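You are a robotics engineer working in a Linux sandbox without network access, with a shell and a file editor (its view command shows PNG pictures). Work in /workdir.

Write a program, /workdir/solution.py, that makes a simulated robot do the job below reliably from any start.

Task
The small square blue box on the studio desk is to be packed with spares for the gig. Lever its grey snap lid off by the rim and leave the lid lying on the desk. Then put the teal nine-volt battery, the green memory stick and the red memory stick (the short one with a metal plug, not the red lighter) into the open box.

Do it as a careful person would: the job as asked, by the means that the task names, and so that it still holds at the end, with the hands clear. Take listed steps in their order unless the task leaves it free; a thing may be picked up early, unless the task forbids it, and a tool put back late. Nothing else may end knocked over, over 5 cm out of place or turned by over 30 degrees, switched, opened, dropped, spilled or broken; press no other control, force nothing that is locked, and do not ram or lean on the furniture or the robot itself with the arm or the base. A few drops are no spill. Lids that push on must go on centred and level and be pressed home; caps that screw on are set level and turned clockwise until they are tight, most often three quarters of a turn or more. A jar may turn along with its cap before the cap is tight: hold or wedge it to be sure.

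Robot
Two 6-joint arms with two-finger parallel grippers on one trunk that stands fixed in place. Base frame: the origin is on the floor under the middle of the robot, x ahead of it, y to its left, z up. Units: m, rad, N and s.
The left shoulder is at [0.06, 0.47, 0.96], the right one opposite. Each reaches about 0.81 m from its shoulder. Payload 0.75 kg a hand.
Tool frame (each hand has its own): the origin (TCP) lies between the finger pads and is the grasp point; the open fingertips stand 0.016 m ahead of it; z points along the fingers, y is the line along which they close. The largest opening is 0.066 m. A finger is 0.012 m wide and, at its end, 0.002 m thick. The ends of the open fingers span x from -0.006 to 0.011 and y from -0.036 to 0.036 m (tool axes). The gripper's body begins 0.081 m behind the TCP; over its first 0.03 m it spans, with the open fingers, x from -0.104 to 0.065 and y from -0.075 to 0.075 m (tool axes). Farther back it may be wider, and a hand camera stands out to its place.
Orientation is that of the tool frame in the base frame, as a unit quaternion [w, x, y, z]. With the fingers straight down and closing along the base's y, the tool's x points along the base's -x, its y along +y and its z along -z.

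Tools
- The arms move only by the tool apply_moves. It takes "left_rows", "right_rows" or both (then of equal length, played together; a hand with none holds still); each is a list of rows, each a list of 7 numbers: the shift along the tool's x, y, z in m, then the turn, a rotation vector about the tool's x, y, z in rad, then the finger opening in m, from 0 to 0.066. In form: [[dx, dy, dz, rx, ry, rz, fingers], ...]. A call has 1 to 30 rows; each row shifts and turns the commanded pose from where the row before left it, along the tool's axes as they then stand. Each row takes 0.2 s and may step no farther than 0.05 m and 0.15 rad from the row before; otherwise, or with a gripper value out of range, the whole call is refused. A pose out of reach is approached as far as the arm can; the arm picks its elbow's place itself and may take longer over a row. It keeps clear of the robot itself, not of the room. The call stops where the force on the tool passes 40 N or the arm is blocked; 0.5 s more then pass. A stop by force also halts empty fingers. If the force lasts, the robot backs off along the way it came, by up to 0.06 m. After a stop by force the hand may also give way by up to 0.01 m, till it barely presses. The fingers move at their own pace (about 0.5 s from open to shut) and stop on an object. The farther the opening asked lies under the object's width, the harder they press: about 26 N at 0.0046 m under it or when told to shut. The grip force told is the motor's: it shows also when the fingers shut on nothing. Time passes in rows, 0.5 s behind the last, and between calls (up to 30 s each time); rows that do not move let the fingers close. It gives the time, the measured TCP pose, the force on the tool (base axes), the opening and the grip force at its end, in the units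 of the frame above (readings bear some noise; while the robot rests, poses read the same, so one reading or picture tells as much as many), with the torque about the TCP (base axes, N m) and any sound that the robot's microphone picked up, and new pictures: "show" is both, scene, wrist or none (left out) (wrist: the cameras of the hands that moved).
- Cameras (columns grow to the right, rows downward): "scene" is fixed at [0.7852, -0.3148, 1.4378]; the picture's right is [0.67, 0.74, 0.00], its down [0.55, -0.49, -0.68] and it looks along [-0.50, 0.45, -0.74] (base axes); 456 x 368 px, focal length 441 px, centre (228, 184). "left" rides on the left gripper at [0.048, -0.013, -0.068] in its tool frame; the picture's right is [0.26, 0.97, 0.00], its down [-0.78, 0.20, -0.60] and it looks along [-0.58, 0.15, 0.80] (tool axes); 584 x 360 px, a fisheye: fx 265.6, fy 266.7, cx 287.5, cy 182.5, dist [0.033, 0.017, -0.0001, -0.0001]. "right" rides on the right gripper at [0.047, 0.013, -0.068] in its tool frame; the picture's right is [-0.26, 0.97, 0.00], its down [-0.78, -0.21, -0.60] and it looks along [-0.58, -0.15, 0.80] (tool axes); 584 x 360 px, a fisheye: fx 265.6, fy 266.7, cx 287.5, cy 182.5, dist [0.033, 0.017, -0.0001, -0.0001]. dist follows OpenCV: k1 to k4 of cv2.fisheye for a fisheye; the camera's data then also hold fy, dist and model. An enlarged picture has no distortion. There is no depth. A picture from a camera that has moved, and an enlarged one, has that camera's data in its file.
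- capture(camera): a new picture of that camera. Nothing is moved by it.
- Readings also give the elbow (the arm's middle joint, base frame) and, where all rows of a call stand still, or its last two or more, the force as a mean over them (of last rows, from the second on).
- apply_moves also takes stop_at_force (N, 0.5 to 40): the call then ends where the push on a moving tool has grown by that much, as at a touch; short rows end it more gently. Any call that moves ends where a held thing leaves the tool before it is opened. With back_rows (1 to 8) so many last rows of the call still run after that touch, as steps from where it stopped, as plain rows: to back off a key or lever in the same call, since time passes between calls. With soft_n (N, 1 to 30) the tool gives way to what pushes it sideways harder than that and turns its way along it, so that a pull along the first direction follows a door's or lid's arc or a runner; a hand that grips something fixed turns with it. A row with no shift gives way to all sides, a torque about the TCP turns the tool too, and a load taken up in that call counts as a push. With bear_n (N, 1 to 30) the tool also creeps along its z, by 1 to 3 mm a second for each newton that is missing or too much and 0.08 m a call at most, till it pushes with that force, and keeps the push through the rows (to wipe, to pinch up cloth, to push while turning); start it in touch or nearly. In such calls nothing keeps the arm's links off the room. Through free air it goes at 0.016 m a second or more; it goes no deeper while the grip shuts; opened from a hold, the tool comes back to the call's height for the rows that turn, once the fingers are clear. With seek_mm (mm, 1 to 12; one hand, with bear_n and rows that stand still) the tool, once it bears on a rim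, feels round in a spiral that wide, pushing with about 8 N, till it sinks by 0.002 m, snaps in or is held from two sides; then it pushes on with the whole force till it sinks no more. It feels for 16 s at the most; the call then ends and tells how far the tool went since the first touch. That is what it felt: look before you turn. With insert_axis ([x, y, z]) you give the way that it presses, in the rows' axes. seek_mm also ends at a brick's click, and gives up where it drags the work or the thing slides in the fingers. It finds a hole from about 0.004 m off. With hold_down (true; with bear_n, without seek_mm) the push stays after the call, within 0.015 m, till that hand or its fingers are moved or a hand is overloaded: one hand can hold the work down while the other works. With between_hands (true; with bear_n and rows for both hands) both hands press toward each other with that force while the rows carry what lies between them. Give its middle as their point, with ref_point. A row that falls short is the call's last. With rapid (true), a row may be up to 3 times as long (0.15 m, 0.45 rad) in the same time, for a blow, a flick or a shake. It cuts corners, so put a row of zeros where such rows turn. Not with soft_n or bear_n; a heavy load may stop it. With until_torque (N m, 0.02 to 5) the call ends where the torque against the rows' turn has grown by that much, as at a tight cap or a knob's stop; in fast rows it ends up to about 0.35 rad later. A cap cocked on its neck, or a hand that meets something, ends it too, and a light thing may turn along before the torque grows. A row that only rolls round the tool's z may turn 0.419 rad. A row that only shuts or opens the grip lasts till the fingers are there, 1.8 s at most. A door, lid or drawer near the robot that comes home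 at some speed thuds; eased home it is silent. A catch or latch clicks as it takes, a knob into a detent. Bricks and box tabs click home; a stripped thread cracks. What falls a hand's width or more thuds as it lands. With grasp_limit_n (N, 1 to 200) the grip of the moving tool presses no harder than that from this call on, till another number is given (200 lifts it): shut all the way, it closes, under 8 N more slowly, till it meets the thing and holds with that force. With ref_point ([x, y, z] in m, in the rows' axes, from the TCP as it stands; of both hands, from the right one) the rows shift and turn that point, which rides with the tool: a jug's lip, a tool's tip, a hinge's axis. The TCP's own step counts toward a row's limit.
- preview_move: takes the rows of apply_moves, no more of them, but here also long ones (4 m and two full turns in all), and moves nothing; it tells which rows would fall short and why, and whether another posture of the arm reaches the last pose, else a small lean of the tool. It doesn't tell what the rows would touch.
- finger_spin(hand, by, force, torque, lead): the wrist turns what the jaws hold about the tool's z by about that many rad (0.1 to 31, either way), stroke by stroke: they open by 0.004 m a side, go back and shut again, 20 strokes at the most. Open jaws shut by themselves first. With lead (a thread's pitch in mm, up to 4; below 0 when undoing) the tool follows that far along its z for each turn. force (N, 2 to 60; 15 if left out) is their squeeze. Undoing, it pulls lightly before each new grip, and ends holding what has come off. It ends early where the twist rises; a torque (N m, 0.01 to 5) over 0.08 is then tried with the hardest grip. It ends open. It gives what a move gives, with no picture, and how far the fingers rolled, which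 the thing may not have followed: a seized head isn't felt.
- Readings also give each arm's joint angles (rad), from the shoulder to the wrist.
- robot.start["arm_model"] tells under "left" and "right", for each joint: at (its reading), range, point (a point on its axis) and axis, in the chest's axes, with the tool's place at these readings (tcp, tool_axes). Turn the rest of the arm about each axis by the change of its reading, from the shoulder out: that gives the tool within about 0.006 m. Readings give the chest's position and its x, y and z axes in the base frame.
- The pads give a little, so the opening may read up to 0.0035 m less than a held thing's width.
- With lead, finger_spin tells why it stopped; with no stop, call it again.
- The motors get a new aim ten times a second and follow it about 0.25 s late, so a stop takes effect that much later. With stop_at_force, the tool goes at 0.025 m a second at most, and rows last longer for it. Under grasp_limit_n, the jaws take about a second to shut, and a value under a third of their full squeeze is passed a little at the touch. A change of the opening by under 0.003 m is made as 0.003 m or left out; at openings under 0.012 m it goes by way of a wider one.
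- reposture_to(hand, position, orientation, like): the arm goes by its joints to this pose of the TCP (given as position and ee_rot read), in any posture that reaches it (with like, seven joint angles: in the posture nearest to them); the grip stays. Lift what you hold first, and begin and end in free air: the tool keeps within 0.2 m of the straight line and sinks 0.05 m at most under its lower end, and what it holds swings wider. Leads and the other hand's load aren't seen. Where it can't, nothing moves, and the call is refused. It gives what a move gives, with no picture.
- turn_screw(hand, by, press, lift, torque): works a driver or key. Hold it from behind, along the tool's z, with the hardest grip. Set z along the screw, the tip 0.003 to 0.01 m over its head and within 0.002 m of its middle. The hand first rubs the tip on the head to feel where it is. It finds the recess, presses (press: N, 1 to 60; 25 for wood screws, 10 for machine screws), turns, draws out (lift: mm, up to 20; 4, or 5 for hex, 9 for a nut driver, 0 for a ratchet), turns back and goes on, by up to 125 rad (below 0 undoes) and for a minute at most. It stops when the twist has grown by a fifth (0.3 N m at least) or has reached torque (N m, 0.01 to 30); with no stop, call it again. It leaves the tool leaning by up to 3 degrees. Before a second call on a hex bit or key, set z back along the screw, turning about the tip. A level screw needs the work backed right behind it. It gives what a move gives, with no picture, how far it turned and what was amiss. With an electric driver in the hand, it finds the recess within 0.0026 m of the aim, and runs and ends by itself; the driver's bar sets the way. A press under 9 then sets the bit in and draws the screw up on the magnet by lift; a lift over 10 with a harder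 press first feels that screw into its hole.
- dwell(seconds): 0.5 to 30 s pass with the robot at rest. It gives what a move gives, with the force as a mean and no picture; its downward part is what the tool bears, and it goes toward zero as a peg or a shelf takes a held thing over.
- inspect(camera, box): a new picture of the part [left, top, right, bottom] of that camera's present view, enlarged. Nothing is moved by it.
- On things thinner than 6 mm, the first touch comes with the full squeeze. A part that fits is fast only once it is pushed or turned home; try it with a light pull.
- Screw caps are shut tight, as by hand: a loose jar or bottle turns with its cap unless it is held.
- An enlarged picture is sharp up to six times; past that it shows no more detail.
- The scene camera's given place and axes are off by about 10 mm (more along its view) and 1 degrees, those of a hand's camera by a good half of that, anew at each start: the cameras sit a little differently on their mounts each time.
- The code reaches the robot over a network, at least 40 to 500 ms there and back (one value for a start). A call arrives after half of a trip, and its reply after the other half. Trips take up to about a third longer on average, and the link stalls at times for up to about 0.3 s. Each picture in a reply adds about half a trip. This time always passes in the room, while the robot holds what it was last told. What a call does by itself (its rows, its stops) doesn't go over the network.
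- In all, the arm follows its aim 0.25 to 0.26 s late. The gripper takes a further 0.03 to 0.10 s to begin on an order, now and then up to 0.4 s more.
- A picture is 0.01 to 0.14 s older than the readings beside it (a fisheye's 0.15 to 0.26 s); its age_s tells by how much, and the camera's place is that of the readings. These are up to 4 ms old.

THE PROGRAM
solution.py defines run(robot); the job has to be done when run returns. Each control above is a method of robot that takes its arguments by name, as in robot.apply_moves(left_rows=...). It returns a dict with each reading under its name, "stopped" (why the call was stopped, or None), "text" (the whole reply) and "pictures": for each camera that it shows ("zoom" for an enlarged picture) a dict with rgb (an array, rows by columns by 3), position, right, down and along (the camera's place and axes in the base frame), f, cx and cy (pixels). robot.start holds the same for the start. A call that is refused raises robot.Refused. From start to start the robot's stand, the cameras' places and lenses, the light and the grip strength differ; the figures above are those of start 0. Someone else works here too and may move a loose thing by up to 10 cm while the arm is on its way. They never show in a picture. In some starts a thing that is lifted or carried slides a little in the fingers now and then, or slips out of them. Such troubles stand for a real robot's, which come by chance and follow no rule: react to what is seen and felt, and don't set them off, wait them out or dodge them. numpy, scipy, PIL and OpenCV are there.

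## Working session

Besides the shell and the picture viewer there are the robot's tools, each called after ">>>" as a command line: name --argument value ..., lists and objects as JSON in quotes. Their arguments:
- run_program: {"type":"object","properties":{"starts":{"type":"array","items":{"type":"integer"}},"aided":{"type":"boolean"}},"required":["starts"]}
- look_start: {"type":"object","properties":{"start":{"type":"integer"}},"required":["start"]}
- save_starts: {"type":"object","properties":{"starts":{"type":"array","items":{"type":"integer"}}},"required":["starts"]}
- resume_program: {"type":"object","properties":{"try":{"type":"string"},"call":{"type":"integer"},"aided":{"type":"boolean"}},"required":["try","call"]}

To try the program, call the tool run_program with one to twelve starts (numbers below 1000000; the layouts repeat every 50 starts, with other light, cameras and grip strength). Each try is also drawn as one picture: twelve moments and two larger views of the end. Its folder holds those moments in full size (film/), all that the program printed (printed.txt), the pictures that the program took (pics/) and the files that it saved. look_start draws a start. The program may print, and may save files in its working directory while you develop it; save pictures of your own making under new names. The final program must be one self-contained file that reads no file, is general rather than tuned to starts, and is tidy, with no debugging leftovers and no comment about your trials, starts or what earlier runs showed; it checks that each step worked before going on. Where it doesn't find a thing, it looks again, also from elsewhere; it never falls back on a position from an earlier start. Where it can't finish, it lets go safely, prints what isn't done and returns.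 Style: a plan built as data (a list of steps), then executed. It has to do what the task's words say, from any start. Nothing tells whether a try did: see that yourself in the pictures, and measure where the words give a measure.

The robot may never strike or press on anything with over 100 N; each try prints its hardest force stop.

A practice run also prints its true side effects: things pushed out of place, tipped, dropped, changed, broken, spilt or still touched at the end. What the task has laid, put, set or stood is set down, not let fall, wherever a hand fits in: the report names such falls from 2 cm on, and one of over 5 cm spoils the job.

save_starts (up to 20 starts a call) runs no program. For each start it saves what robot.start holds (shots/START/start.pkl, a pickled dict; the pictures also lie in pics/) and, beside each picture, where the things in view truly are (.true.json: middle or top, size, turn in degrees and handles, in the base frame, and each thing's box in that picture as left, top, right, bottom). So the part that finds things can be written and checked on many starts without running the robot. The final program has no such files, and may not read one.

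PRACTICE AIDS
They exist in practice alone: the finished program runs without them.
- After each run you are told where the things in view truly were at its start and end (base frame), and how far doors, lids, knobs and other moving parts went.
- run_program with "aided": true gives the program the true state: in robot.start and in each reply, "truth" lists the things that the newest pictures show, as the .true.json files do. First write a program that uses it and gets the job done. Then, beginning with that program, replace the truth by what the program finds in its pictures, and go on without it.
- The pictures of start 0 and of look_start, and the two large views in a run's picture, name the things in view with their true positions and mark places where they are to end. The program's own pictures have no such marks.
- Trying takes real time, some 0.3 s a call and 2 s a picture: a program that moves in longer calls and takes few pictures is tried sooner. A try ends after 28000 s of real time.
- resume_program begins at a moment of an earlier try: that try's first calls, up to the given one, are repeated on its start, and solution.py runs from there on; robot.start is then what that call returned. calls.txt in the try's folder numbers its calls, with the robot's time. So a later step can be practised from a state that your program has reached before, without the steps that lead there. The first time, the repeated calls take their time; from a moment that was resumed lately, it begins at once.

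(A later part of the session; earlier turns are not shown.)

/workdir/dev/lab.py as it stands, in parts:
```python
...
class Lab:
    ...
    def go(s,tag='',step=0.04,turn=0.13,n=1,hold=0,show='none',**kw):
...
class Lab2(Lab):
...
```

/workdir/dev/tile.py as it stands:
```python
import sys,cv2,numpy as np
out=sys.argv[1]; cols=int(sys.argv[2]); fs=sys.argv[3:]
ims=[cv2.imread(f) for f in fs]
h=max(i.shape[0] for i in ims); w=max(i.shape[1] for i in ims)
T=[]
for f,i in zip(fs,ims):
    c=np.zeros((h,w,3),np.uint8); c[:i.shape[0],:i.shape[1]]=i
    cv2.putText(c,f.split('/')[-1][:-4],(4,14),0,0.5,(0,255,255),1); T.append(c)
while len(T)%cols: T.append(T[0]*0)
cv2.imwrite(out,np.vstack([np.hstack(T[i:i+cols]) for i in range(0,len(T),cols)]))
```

>>> run_program --starts '[2]' --aided true

```text
start 2: the program ran to its end; ended at 28 s after 11 calls; force stops 0; side effects: none; picture: runs/011_start2/film.png
truly, at the start (base frame, m): ear plug box middle [0.39, 0.08, 0.771], turned -90.0 degrees; nine volt battery middle [0.43, -0.14, 0.792], turned -90.0 degrees; memory stick middle [0.376, -0.08, 0.787], turned -90.0 degrees; memory stick middle [0.466, -0.07, 0.787], turned -90.0 degrees; laptop lid middle [0.426, -0.191, 0.78], turned to -0.0 degrees (shut 0.0, open 103.0); ear plug box lid middle [0.39, 0.08, 0.803], turned -90.0 degrees; laptop middle [0.433, -0.191, 0.761], turned -86.0 degrees; white adapter lead middle [0.465, 0.027, 0.759]; usb plug middle [0.466, 0.02, 0.754], turned 80.0 degrees; jack plug middle [0.522, 0.006, 0.754], turned 13.0 degrees; usb plug middle [0.574, -0.019, 0.754], turned 38.0 degrees; video adapter middle [0.52, 0.115, 0.755], turned 76.0 degrees; loose usb cable middle [0.559, 0.132, 0.755];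 usb hub lead middle [0.628, -0.226, 0.754]; usb hub middle [0.666, -0.07, 0.76], turned -78.0 degrees; lighter middle [0.649, 0.032, 0.757], turned -164.0 degrees
truly, at the end (base frame, m): ear plug box middle [0.399, 0.089, 0.771], turned -90.0 degrees; nine volt battery middle [0.43, -0.14, 0.792], turned -90.0 degrees; memory stick middle [0.376, -0.08, 0.787], turned -90.0 degrees; memory stick middle [0.466, -0.07, 0.787], turned -90.0 degrees; ear plug box lid middle [0.388, 0.079, 0.8], turned -85.0 degrees; white adapter lead middle [0.465, 0.027, 0.759]; usb plug middle [0.466, 0.02, 0.754], turned 80.0 degrees; video adapter middle [0.52, 0.115, 0.755], turned 76.0 degrees; laptop control key middle [0.416, -0.062, 0.773], slid to -0.0 (shut 0.0, open 0.002); laptop left shift key middle [0.435, -0.065, 0.773], slid to -0.0 (shut 0.0, open 0.002); laptop caps lock key middle [0.454, -0.06, 0.773], slid to -0.0 (shut 0.0, open 0.002); loose usb cable middle [0.559, 0.132, 0.755]; jack plug middle [0.522, 0.006, 0.754], turned 13.0 degrees; usb plug middle [0.574, -0.019, 0.754], turned 38.0 degrees; usb plug middle [0.577, 0.266, 0.754], turned -62.0 degrees; loose audio cable middle [0.652, 0.109, 0.763]
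truly, parts that move: laptop lid turns from 0 (shut) to 103 (open) degrees: -0 at the start, -0 to -0 on the way, -0 at the end; red keyboard octave down button slides from 0 (shut) to 2 (open) mm: -0 at the start, -0 to -0 on the way, -0 at the end; kick fader slides from 0 (shut) to 80 (open) mm: -0 at the start, -0 to -0 on the way, -0 at the end; laptop control key slides from 0 (shut) to 2 (open) mm: -0 at the start, -0 to -0 on the way, -0 at the end; laptop left shift key slides from 0 (shut) to 2 (open) mm: -0 at the start, -0 to -0 on the way, -0 at the end; laptop caps lock key slides from 0 (shut) to 2 (open) mm: -0 at the start, -0 to -0 on the way, -0 at the end
    box [0.399, 0.088, 0.771] yaw -89.0 tilt 0 | box lid [0.392, 0.081, 0.802] yaw -87.0 tilt 12
    see left q=0.63/72 inbox=[25.9 26.5 57.5] dp=[ 4.7 -0.2  0.4] E=[-3.9  0.2  1. ]
    see right q=0.48/56 inbox=[-30.7 -26.4  40.5] dp=[-10.1  -2.    6.6] E=[ 3.2  3.1 -1.7]
[8] lift t=20.9 STOP stopped in row 6 (right hand): the held thing left the tool; the commanded pose is now the measured one ['stopped in row 6 (right hand): the held thing left the tool; the commanded pose is now the measured one']
    l p=[0.4171 0.1138 0.8089] lag=[ 8.6  7.2 -7.2] rot=[0.2 0.1 0.8] F=[6.5, -4.9, 0.2] w=0.0389 ff=0.1
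    r p=[0.378  0.0633 0.7771] lag=[-1.6 -0.4  2.5] rot=[-0.1 -0.2 -0. ] F=[0.7, -0.1, 1.2] w=0.0618 ff=0.3
    box [0.399, 0.089, 0.771] yaw -90.0 tilt 0 | box lid [0.387, 0.079, 0.801] yaw -88.0 tilt 16
    see left q=0.60/70 inbox=[21.7 24.7 59.9] dp=[ 3.6 -0.1  1. ] E=[-4.6  0.1  1. ]
    see right q=0.50/57 inbox=[-26.1 -25.1  29.6] dp=[-5.1  0.6  2.5] E=[ 3.1  2.8 -1.7]
[9] lift t=23.1  
    l p=[0.417  0.116  0.8095] lag=[ -0.1   2.2 -11.4] rot=[0.5 0.6 0.4] F=[10.6, -7.5, -7.2] w=0.0389 ff=0.0
    r p=[0.3786 0.0644 0.7784] lag=[0.6 1.1 6.3] rot=[ 0.3 -0.4 -0.1] F=[-0.7, 0.3, 2.3] w=0.0618 ff=0.3
    box [0.399, 0.089, 0.771] yaw -90.0 tilt 0 | box lid [0.388, 0.08, 0.802] yaw -88.0 tilt 14
    see left q=0.59/67 inbox=[21.6 25.  58.4] dp=[ 3.6 -2.  -1.1] E=[-3.   0.1  1. ]
    see right q=0.47/53 inbox=[-26.2 -24.3  31.3] dp=[-5.8  0.3  2.9] E=[ 3.2  2.4 -2. ]
[10] lift t=25.2  
    l p=[0.4159 0.1167 0.8202] lag=[ -1.2   2.9 -12.7] rot=[0.7 0.8 0.4] F=[6.1, -4.2, -7.5] w=0.0389 ff=0.1
    r p=[0.3786 0.064  0.7755] lag=[0.6 0.7 8.4] rot=[ 0.5 -0.3 -0.1] F=[-4.3, -6.8, 7.5] w=0.0614 ff=0.0
    box [0.399, 0.089, 0.771] yaw -90.0 tilt 0 | box lid [0.388, 0.079, 0.8] yaw -85.0 tilt 27
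    see left q=0.53/74 inbox=[20.1 24.9 67.6] dp=[ 3.2 -2.8 -2.6] E=[-3.1  0.1  1.2]
    see right q=0.46/52 inbox=[-25.9 -24.7  28. ] dp=[-5.5  0.3  2.5] E=[ 3.2  2.5 -1.6]
[11] lift t=27.3  
    l p=[0.4148 0.1172 0.831 ] lag=[ -2.3   3.4 -13.9] rot=[0.8 1.2 0.3] F=[-1.1, 0.0, -7.7] w=0.0389 ff=0.1
    r p=[0.3786 0.0639 0.771 ] lag=[0.6 0.6 8.9] rot=[ 0.5 -0.4 -0.1] F=[-3.1, -5.7, 7.5] w=0.0614 ff=0.0
    box [0.399, 0.089, 0.771] yaw -90.0 tilt 0 | box lid [0.388, 0.079, 0.8] yaw -85.0 tilt 27
    see left q=0.59/83 inbox=[21.3 29.7 80.4] dp=[ 5.5  1.5 -0.6] E=[-5.1  1.   0.7]
    see right q=0.36/39 inbox=[-21.  -21.9  20.9] dp=[-0.6  3.2 -0.1] E=[ 2.8  2.1 -2.4]
```

```bash
cd /workdir; cat $(ls -d runs/* | tail -1)/printed.txt | head -44
```

```text
[1] cal t=2.0  
    l p=[0.3405 0.1589 0.9555] lag=[ 0.5 -1.1  5.5] rot=[-0.5 -0.5  0.1] F=[1.2, -2.1, 6.1] w=0.0451 ff=0.1
    r p=[ 0.3591 -0.168   0.9416] lag=[-0.9  2.  -8.4] rot=[-0.9  0.9 -0.2] F=[12.1, 13.7, 1.4] w=0.0451 ff=0.1
    box [0.39, 0.08, 0.771] yaw -90.0 tilt 0 | box lid [0.39, 0.08, 0.803] yaw -90.0 tilt 0
left [ 0.0039  0.0031 -0.0034] 0.9375
right [ 0.0027  0.005  -0.0037] 0.8688524590163934
    see left q=0.82/133 inbox=[-53.2  75.9 207.1] dp=[-3.7 -3.   1.6] E=[-2.3  0.1 -0.3]
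    see right q=0.95/158 inbox=[ -32.5 -244.8  195.8] dp=[-1.6  3.2  4.2] E=[ 2.7  0.1 -2.8]
[2] over t=8.0  
    l p=[0.4506 0.1407 0.8842] lag=[-1.6 -0.8  1.5] rot=[-0.2 -0.2  0.5] F=[-22.4, 10.6, 0.0] w=0.04 ff=0.0
    r p=[0.3293 0.0128 0.8764] lag=[2.7 1.  7.8] rot=[ 0.5 -0.6 -0.4] F=[1.1, -0.2, 4.9] w=0.0622 ff=0.1
    box [0.39, 0.08, 0.771] yaw -90.0 tilt 0 | box lid [0.39, 0.08, 0.803] yaw -90.0 tilt 0
    see left q=0.96/178 inbox=[ 63.6  59.8 136.1] dp=[ 3.  -0.9  1.9] E=[-2.4 -0.7  0.5]
    see right q=0.93/169 inbox=[-66.4 -66.7 130.4] dp=[-5.7  0.5  4. ] E=[ 3.3  3.  -2.2]
[3] over t=10.4  
    l p=[0.4379 0.1277 0.838 ] lag=[ 3.1 -1.   5.7] rot=[-0.1 -0.4  0. ] F=[5.8, -1.7, 4.6] w=0.04 ff=0.0
    r p=[0.3502 0.0353 0.8126] lag=[-1.7 -0.5  3.8] rot=[ 0.2 -0.  -0. ] F=[-5.1, -11.0, 7.3] w=0.0622 ff=0.1
    box [0.39, 0.08, 0.771] yaw -90.0 tilt 0 | box lid [0.39, 0.08, 0.803] yaw -90.0 tilt 0
    see left q=0.91/132 inbox=[51.4 47.2 89.3] dp=[ 3.5 -0.5  1.3] E=[-2.7 -0.8  0.6]
    see right q=0.86/143 inbox=[-45.5 -44.6  64.9] dp=[-5.7  0.1  2.3] E=[ 2.9  3.3 -1.7]
[4] down t=12.6  
    l p=[0.4217 0.117  0.8112] lag=[ 2.3 -0.4  5.9] rot=[-0.4 -0.6  0.1] F=[6.1, -2.4, 4.6] w=0.04 ff=0.0
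    r p=[0.3677 0.0506 0.7937] lag=[-0.1 -0.1  4.1] rot=[-0.3 -0.1 -0.1] F=[-6.3, -12.0, 7.2] w=0.0622 ff=0.1
    box [0.39, 0.08, 0.771] yaw -90.0 tilt 0 | box lid [0.39, 0.08, 0.803] yaw -90.0 tilt 0
    see left q=0.92/108 inbox=[35.4 35.4 62.5] dp=[ 3.7 -1.6  1.3] E=[-1.9 -0.9  0.6]
    see right q=0.77/91 inbox=[-28.6 -29.9  45.7] dp=[-6.3 -0.5  2. ] E=[ 3.9  2.5 -1.8]
[5] down t=14.2  
    l p=[0.4188 0.1131 0.8092] lag=[3.9 0.1 5.1] rot=[-0.1 -0.7 -0. ] F=[4.4, -0.7, 4.3] w=0.04 ff=0.1
    r p=[0.3728 0.0568 0.7938] lag=[-0.4 -0.5  4.2] rot=[-0.1 -0.2 -0. ] F=[-8.0, -13.9, 7.2] w=0.0622 ff=0.4
    box [0.391, 0.081, 0.771] yaw -90.0 tilt 0 | box lid [0.391, 0.081, 0.803] yaw -90.0 tilt 0
    see left q=0.83/95 inbox=[31.3 31.1 60.5] dp=[ 3.5 -1.   1.3] E=[-2.1 -0.9  0.7]
    see right q=0.75/83 inbox=[-24.4 -23.9  46.7] dp=[-6.2  0.3  2.9] E=[ 3.9  2.3 -1.7]
[6] push t=16.6  ['heard: pop']
    l p=[0.4193 0.114  0.8072] lag=[8.  4.6 3.1] rot=[-0.2 -0.7  0.4] F=[3.1, 3.2, 3.4] w=0.0392 ff=1.0
    r p=[0.3761 0.0594 0.7904] lag=[-0.6 -1.5  0.8] rot=[-0.3 -0.1 -0.2] F=[-6.6, -12.5, 6.5] w=0.0618 ff=1.2
    box [0.397, 0.087, 0.771] yaw -89.0 tilt 0 | box lid [0.392, 0.081, 0.803] yaw -88.0 tilt 1
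    see left q=0.74/84 inbox=[27.2 27.7 56.8] dp=[ 4.4  1.1 -0.4] E=[-2.8 -0.4  1.2]
    see right q=0.74/84 inbox=[-27.  -25.7  43.3] dp=[-5.6  1.4  2.9] E=[ 3.2  3.5 -1.4]
[7] push t=18.7  
    l p=[0.4197 0.1151 0.8071] lag=[11.2  8.5  3. ] rot=[-0.2 -0.5  0.5] F=[13.4, 3.4, 6.5] w=0.0403 ff=4.4
    r p=[0.3789 0.0631 0.7839] lag=[-0.7 -0.6  4.3] rot=[ 0.  -0.3 -0.4] F=[-9.2, -11.8, 10.7] w=0.0625 ff=5.3
    box [0.399, 0.088, 0.771] yaw -89.0 tilt 0 | box lid [0.392, 0.081, 0.802] yaw -87.0 tilt 12
    see left q=0.63/72 inbox=[25.9 26.5 57.5] dp=[ 4.7 -0.2  0.4] E=[-3.9  0.2  1. ]
    see right q=0.48/56 inbox=[-30.7 -26.4  40.5] dp=[-10.1  -2.    6.6] E=[ 3.2  3.1 -1.7]
```

```bash
cd /workdir/runs/011_start2/pics; ls *.png | tr '\n' ' '; L=($(ls *left.png)); R=($(ls *right.png)); python3 /workdir/dev/tile.py /workdir/viz/t.png 3 ${L[5]} ${L[6]} ${L[11]} ${R[5]} ${R[6]} ${R[11]}
```

```text
000_left.png 000_right.png 000_scene.png 001_left.png 001_right.png 002_left.png 002_right.png 004_left.png 004_right.png 005_left.png 005_right.png 006_left.png 006_right.png 006_scene.png 007_left.png 007_right.png 007_scene.png 008_left.png 008_right.png 008_scene.png 009_left.png 009_right.png 009_scene.png 010_left.png 010_right.png 010_scene.png 011_left.png 011_right.png 011_scene.png 012_left.png 012_right.png 012_scene.png 
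```

View /workdir/viz/t.png

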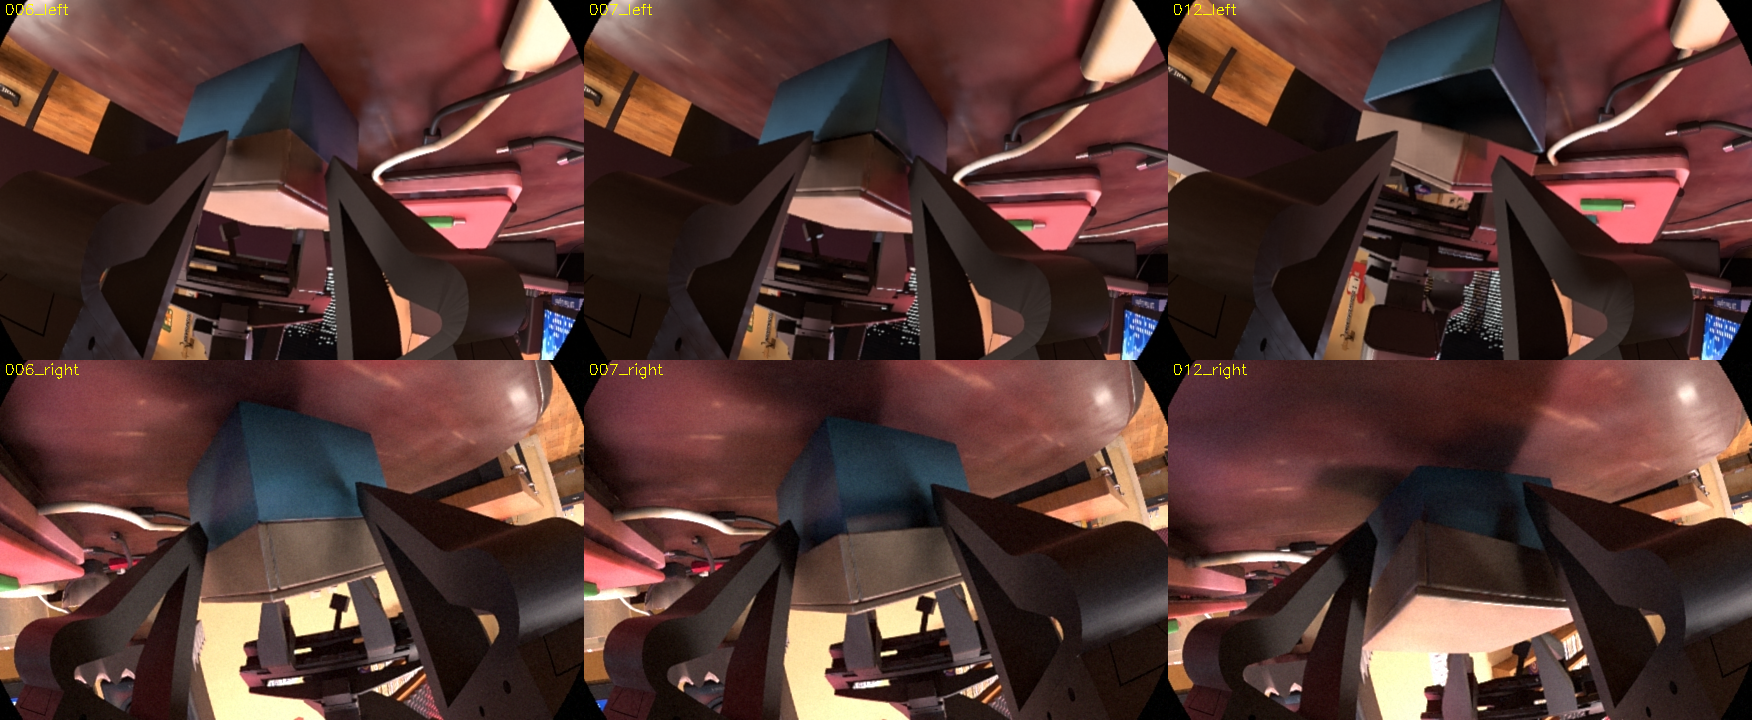

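```bash
cd /workdir; cat runs/011_start2/calls.txt | head -7; ls runs/011_start2; cat > solution.py <<'E'
import sys; sys.path.insert(0,'/workdir/dev')
from lab import *
def run(robot):
    L=Lab2(robot,'/workdir/runs/011_start2/state5.pkl')
    u=np.array([1,1,0])/2**.5; Z=np.array([0,0,1.])
    L.report=lambda *a:None
    for i in range(16):
        r=L.go('push',right=dict(d=u*0.0007),left=dict(d=[0,0,0]))
        f=lambda h:f"{h[0]} s={np.array(r[h+'_position'])@u*1e3:.1f} z={r[h+'_position'][2]} Fu={np.array(r[h+'_ft_force'])@u:.1f} Fz={r[h+'_ft_force'][2]} ff={r[h+'_finger_force']}"
        print(i,f('left'),f('right'),r.get('heard'))
    print(r.keys())
E
```

```text
1 2.0 s apply_moves
2 8.0 s apply_moves
3 10.4 s apply_moves
4 12.6 s apply_moves
5 14.2 s apply_moves
6 16.6 s apply_moves
7 18.7 s apply_moves
calls.txt
film
film.png
log.pkl
pics
printed.txt
see001l.png
see001r.png
see002l.png
see002r.png
see003l.png
see003r.png
see004l.png
see004r.png
see005l.png
see005r.png
see006l.png
see006r.png
see007l.png
see007r.png
see008l.png
see008r.png
see009l.png
see009r.png
see010l.png
see010r.png
see011l.png
see011r.png
solution.py
state5.pkl
state7.pkl
```

>>> resume_program --try "runs/011_start2" --call 5 --aided true

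```text
start 2: the program ran to its end; ended at 29 s after 16 calls; force stops 0; side effects: pick tub is still touched; pick tub lid is still touched; picture: runs/012_start2/film.png
truly, at the start (base frame, m): ear plug box middle [0.39, 0.08, 0.771], turned -90.0 degrees; nine volt battery middle [0.43, -0.14, 0.792], turned -90.0 degrees; memory stick middle [0.376, -0.08, 0.787], turned -90.0 degrees; memory stick middle [0.466, -0.07, 0.787], turned -90.0 degrees; laptop lid middle [0.426, -0.191, 0.78], turned to -0.0 degrees (shut 0.0, open 103.0); ear plug box lid middle [0.39, 0.08, 0.803], turned -90.0 degrees; laptop middle [0.433, -0.191, 0.761], turned -86.0 degrees; white adapter lead middle [0.465, 0.027, 0.759]; usb plug middle [0.466, 0.02, 0.754], turned 80.0 degrees; jack plug middle [0.522, 0.006, 0.754], turned 13.0 degrees; usb plug middle [0.574, -0.019, 0.754], turned 38.0 degrees; video adapter middle [0.52, 0.115, 0.755], turned 76.0 degrees; loose usb cable middle [0.559, 0.132, 0.755]; usb hub lead middle [0.628, -0.226, 0.754]; usb hub middle [0.666, -0.07, 0.76], turned -78.0 degrees; lighter middle [0.649, 0.032, 0.757], turned -164.0 degrees
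truly, at the end (base frame, m): ear plug box middle [0.397, 0.088, 0.771], turned -89.0 degrees; nine volt battery middle [0.43, -0.14, 0.792], turned -90.0 degrees; memory stick middle [0.376, -0.08, 0.787], turned -90.0 degrees; memory stick middle [0.466, -0.07, 0.787], turned -90.0 degrees; ear plug box lid middle [0.397, 0.088, 0.803], turned -89.0 degrees; white adapter lead middle [0.465, 0.027, 0.759]; video adapter middle [0.52, 0.115, 0.755], turned 76.0 degrees; usb plug middle [0.466, 0.02, 0.754], turned 80.0 degrees; loose usb cable middle [0.559, 0.132, 0.755]; jack plug middle [0.522, 0.006, 0.754], turned 13.0 degrees; usb plug middle [0.574, -0.019, 0.754], turned 38.0 degrees; usb plug middle [0.577, 0.266, 0.754], turned -62.0 degrees; loose audio cable middle [0.652, 0.109, 0.763]; loose usb cable middle [0.653, 0.081, 0.758]; lighter middle [0.649, 0.032, 0.757], turned -164.0 degrees; laptop lid middle [0.426, -0.191, 0.78], turned to -0.0 degrees (shut 0.0, open 103.0)
truly, parts that move: laptop lid turns from 0 (shut) to 103 (open) degrees: -0 at the start, -0 to -0 on the way, -0 at the end; kick fader slides from 0 (shut) to 80 (open) mm: -0 at the start, -0 to -0 on the way, -0 at the end
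0 l s=376.3 z=0.809 Fu=3.2 Fz=4.0 ff=0.7 r s=303.8 z=0.7937 Fu=-15.7 Fz=8.3 ff=1.0 None
1 l s=377.3 z=0.8087 Fu=3.7 Fz=6.3 ff=0.8 r s=305.0 z=0.7937 Fu=-17.5 Fz=8.5 ff=0.4 None
2 l s=377.5 z=0.8085 Fu=2.3 Fz=5.1 ff=0.6 r s=305.2 z=0.7937 Fu=-16.5 Fz=8.6 ff=1.2 None
3 l s=378.0 z=0.8084 Fu=2.9 Fz=5.0 ff=1.4 r s=306.2 z=0.7936 Fu=-18.5 Fz=9.5 ff=1.3 None
4 l s=378.2 z=0.8082 Fu=4.2 Fz=4.6 ff=0.9 r s=306.4 z=0.7936 Fu=-17.9 Fz=9.8 ff=1.6 None
5 l s=378.3 z=0.8081 Fu=4.0 Fz=4.6 ff=1.3 r s=306.6 z=0.7936 Fu=-17.5 Fz=8.3 ff=1.2 None
6 l s=379.4 z=0.808 Fu=4.3 Fz=3.9 ff=1.5 r s=307.5 z=0.7935 Fu=-19.7 Fz=9.8 ff=0.8 None
7 l s=381.3 z=0.8076 Fu=5.4 Fz=3.7 ff=0.5 r s=308.5 z=0.7931 Fu=-17.1 Fz=10.0 ff=0.9 None
8 l s=381.2 z=0.8074 Fu=4.7 Fz=3.7 ff=0.8 r s=308.7 z=0.793 Fu=-19.0 Fz=9.3 ff=1.6 None
9 l s=381.8 z=0.8073 Fu=5.9 Fz=4.0 ff=0.8 r s=309.5 z=0.7927 Fu=-19.6 Fz=10.3 ff=1.5 None
10 l s=382.3 z=0.8072 Fu=6.0 Fz=3.9 ff=1.8 r s=310.1 z=0.7927 Fu=-21.1 Fz=11.0 ff=1.9 None
11 l s=382.8 z=0.8071 Fu=7.0 Fz=4.9 ff=1.7 r s=310.6 z=0.7924 Fu=-21.0 Fz=11.1 ff=2.0 None
12 l s=383.2 z=0.8068 Fu=7.0 Fz=4.8 ff=2.3 r s=311.1 z=0.7924 Fu=-21.8 Fz=11.7 ff=2.1 None
13 l s=383.7 z=0.8067 Fu=5.7 Fz=4.0 ff=1.9 r s=311.6 z=0.7925 Fu=-23.6 Fz=10.6 ff=1.9 None
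14 l s=384.2 z=0.8067 Fu=7.1 Fz=4.8 ff=1.8 r s=312.1 z=0.7924 Fu=-21.9 Fz=11.1 ff=2.0 None
15 l s=384.7 z=0.8067 Fu=6.7 Fz=4.7 ff=1.7 r s=312.8 z=0.7925 Fu=-23.8 Fz=11.6 ff=2.1 None
dict_keys(['stopped', 'text', 'time', 'left_position', 'left_ee_rot', 'left_ft_force', 'left_moment', 'left_gripper_width', 'left_finger_force', 'left_joint angles', 'left_elbow', 'right_position', 'right_ee_rot', 'right_ft_force', 'right_moment', 'right_gripper_width', 'right_finger_force', 'right_joint angles', 'right_elbow', "left joints allow a turn about the tool's z of", "right joints allow a turn about the tool's z of", 'chest position', 'chest axes', 'truth', 'pictures'])
```

```bash
cd /workdir; ls; ls runs; cat solution.py; wc -l dev/*.py
```

```text
dev
pics
runs
shots
solution.py
start0
viz
002_start1
004_start0
005_start0
006_start0
007_start0
007_start4
008_start0
009_start0
010_start0
011_start2
012_start2
import sys; sys.path.insert(0,'/workdir/dev')
from lab import *
def run(robot):
    L=Lab2(robot,'/workdir/runs/011_start2/state5.pkl')
    u=np.array([1,1,0])/2**.5; Z=np.array([0,0,1.])
    L.report=lambda *a:None
    for i in range(16):
        r=L.go('push',right=dict(d=u*0.0007),left=dict(d=[0,0,0]))
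        f=lambda h:f"{h[0]} s={np.array(r[h+'_position'])@u*1e3:.1f} z={r[h+'_position'][2]} Fu={np.array(r[h+'_ft_force'])@u:.1f} Fz={r[h+'_ft_force'][2]} ff={r[h+'_finger_force']}"
        print(i,f('left'),f('right'),r.get('heard'))
    print(r.keys())
   29 dev/cam.py
   77 dev/fingerfit.py
   27 dev/kin.py
  117 dev/lab.py
   10 dev/montage.py
   15 dev/t_cal.py
   10 dev/tile.py
  174 dev/vis.py
  459 total
```

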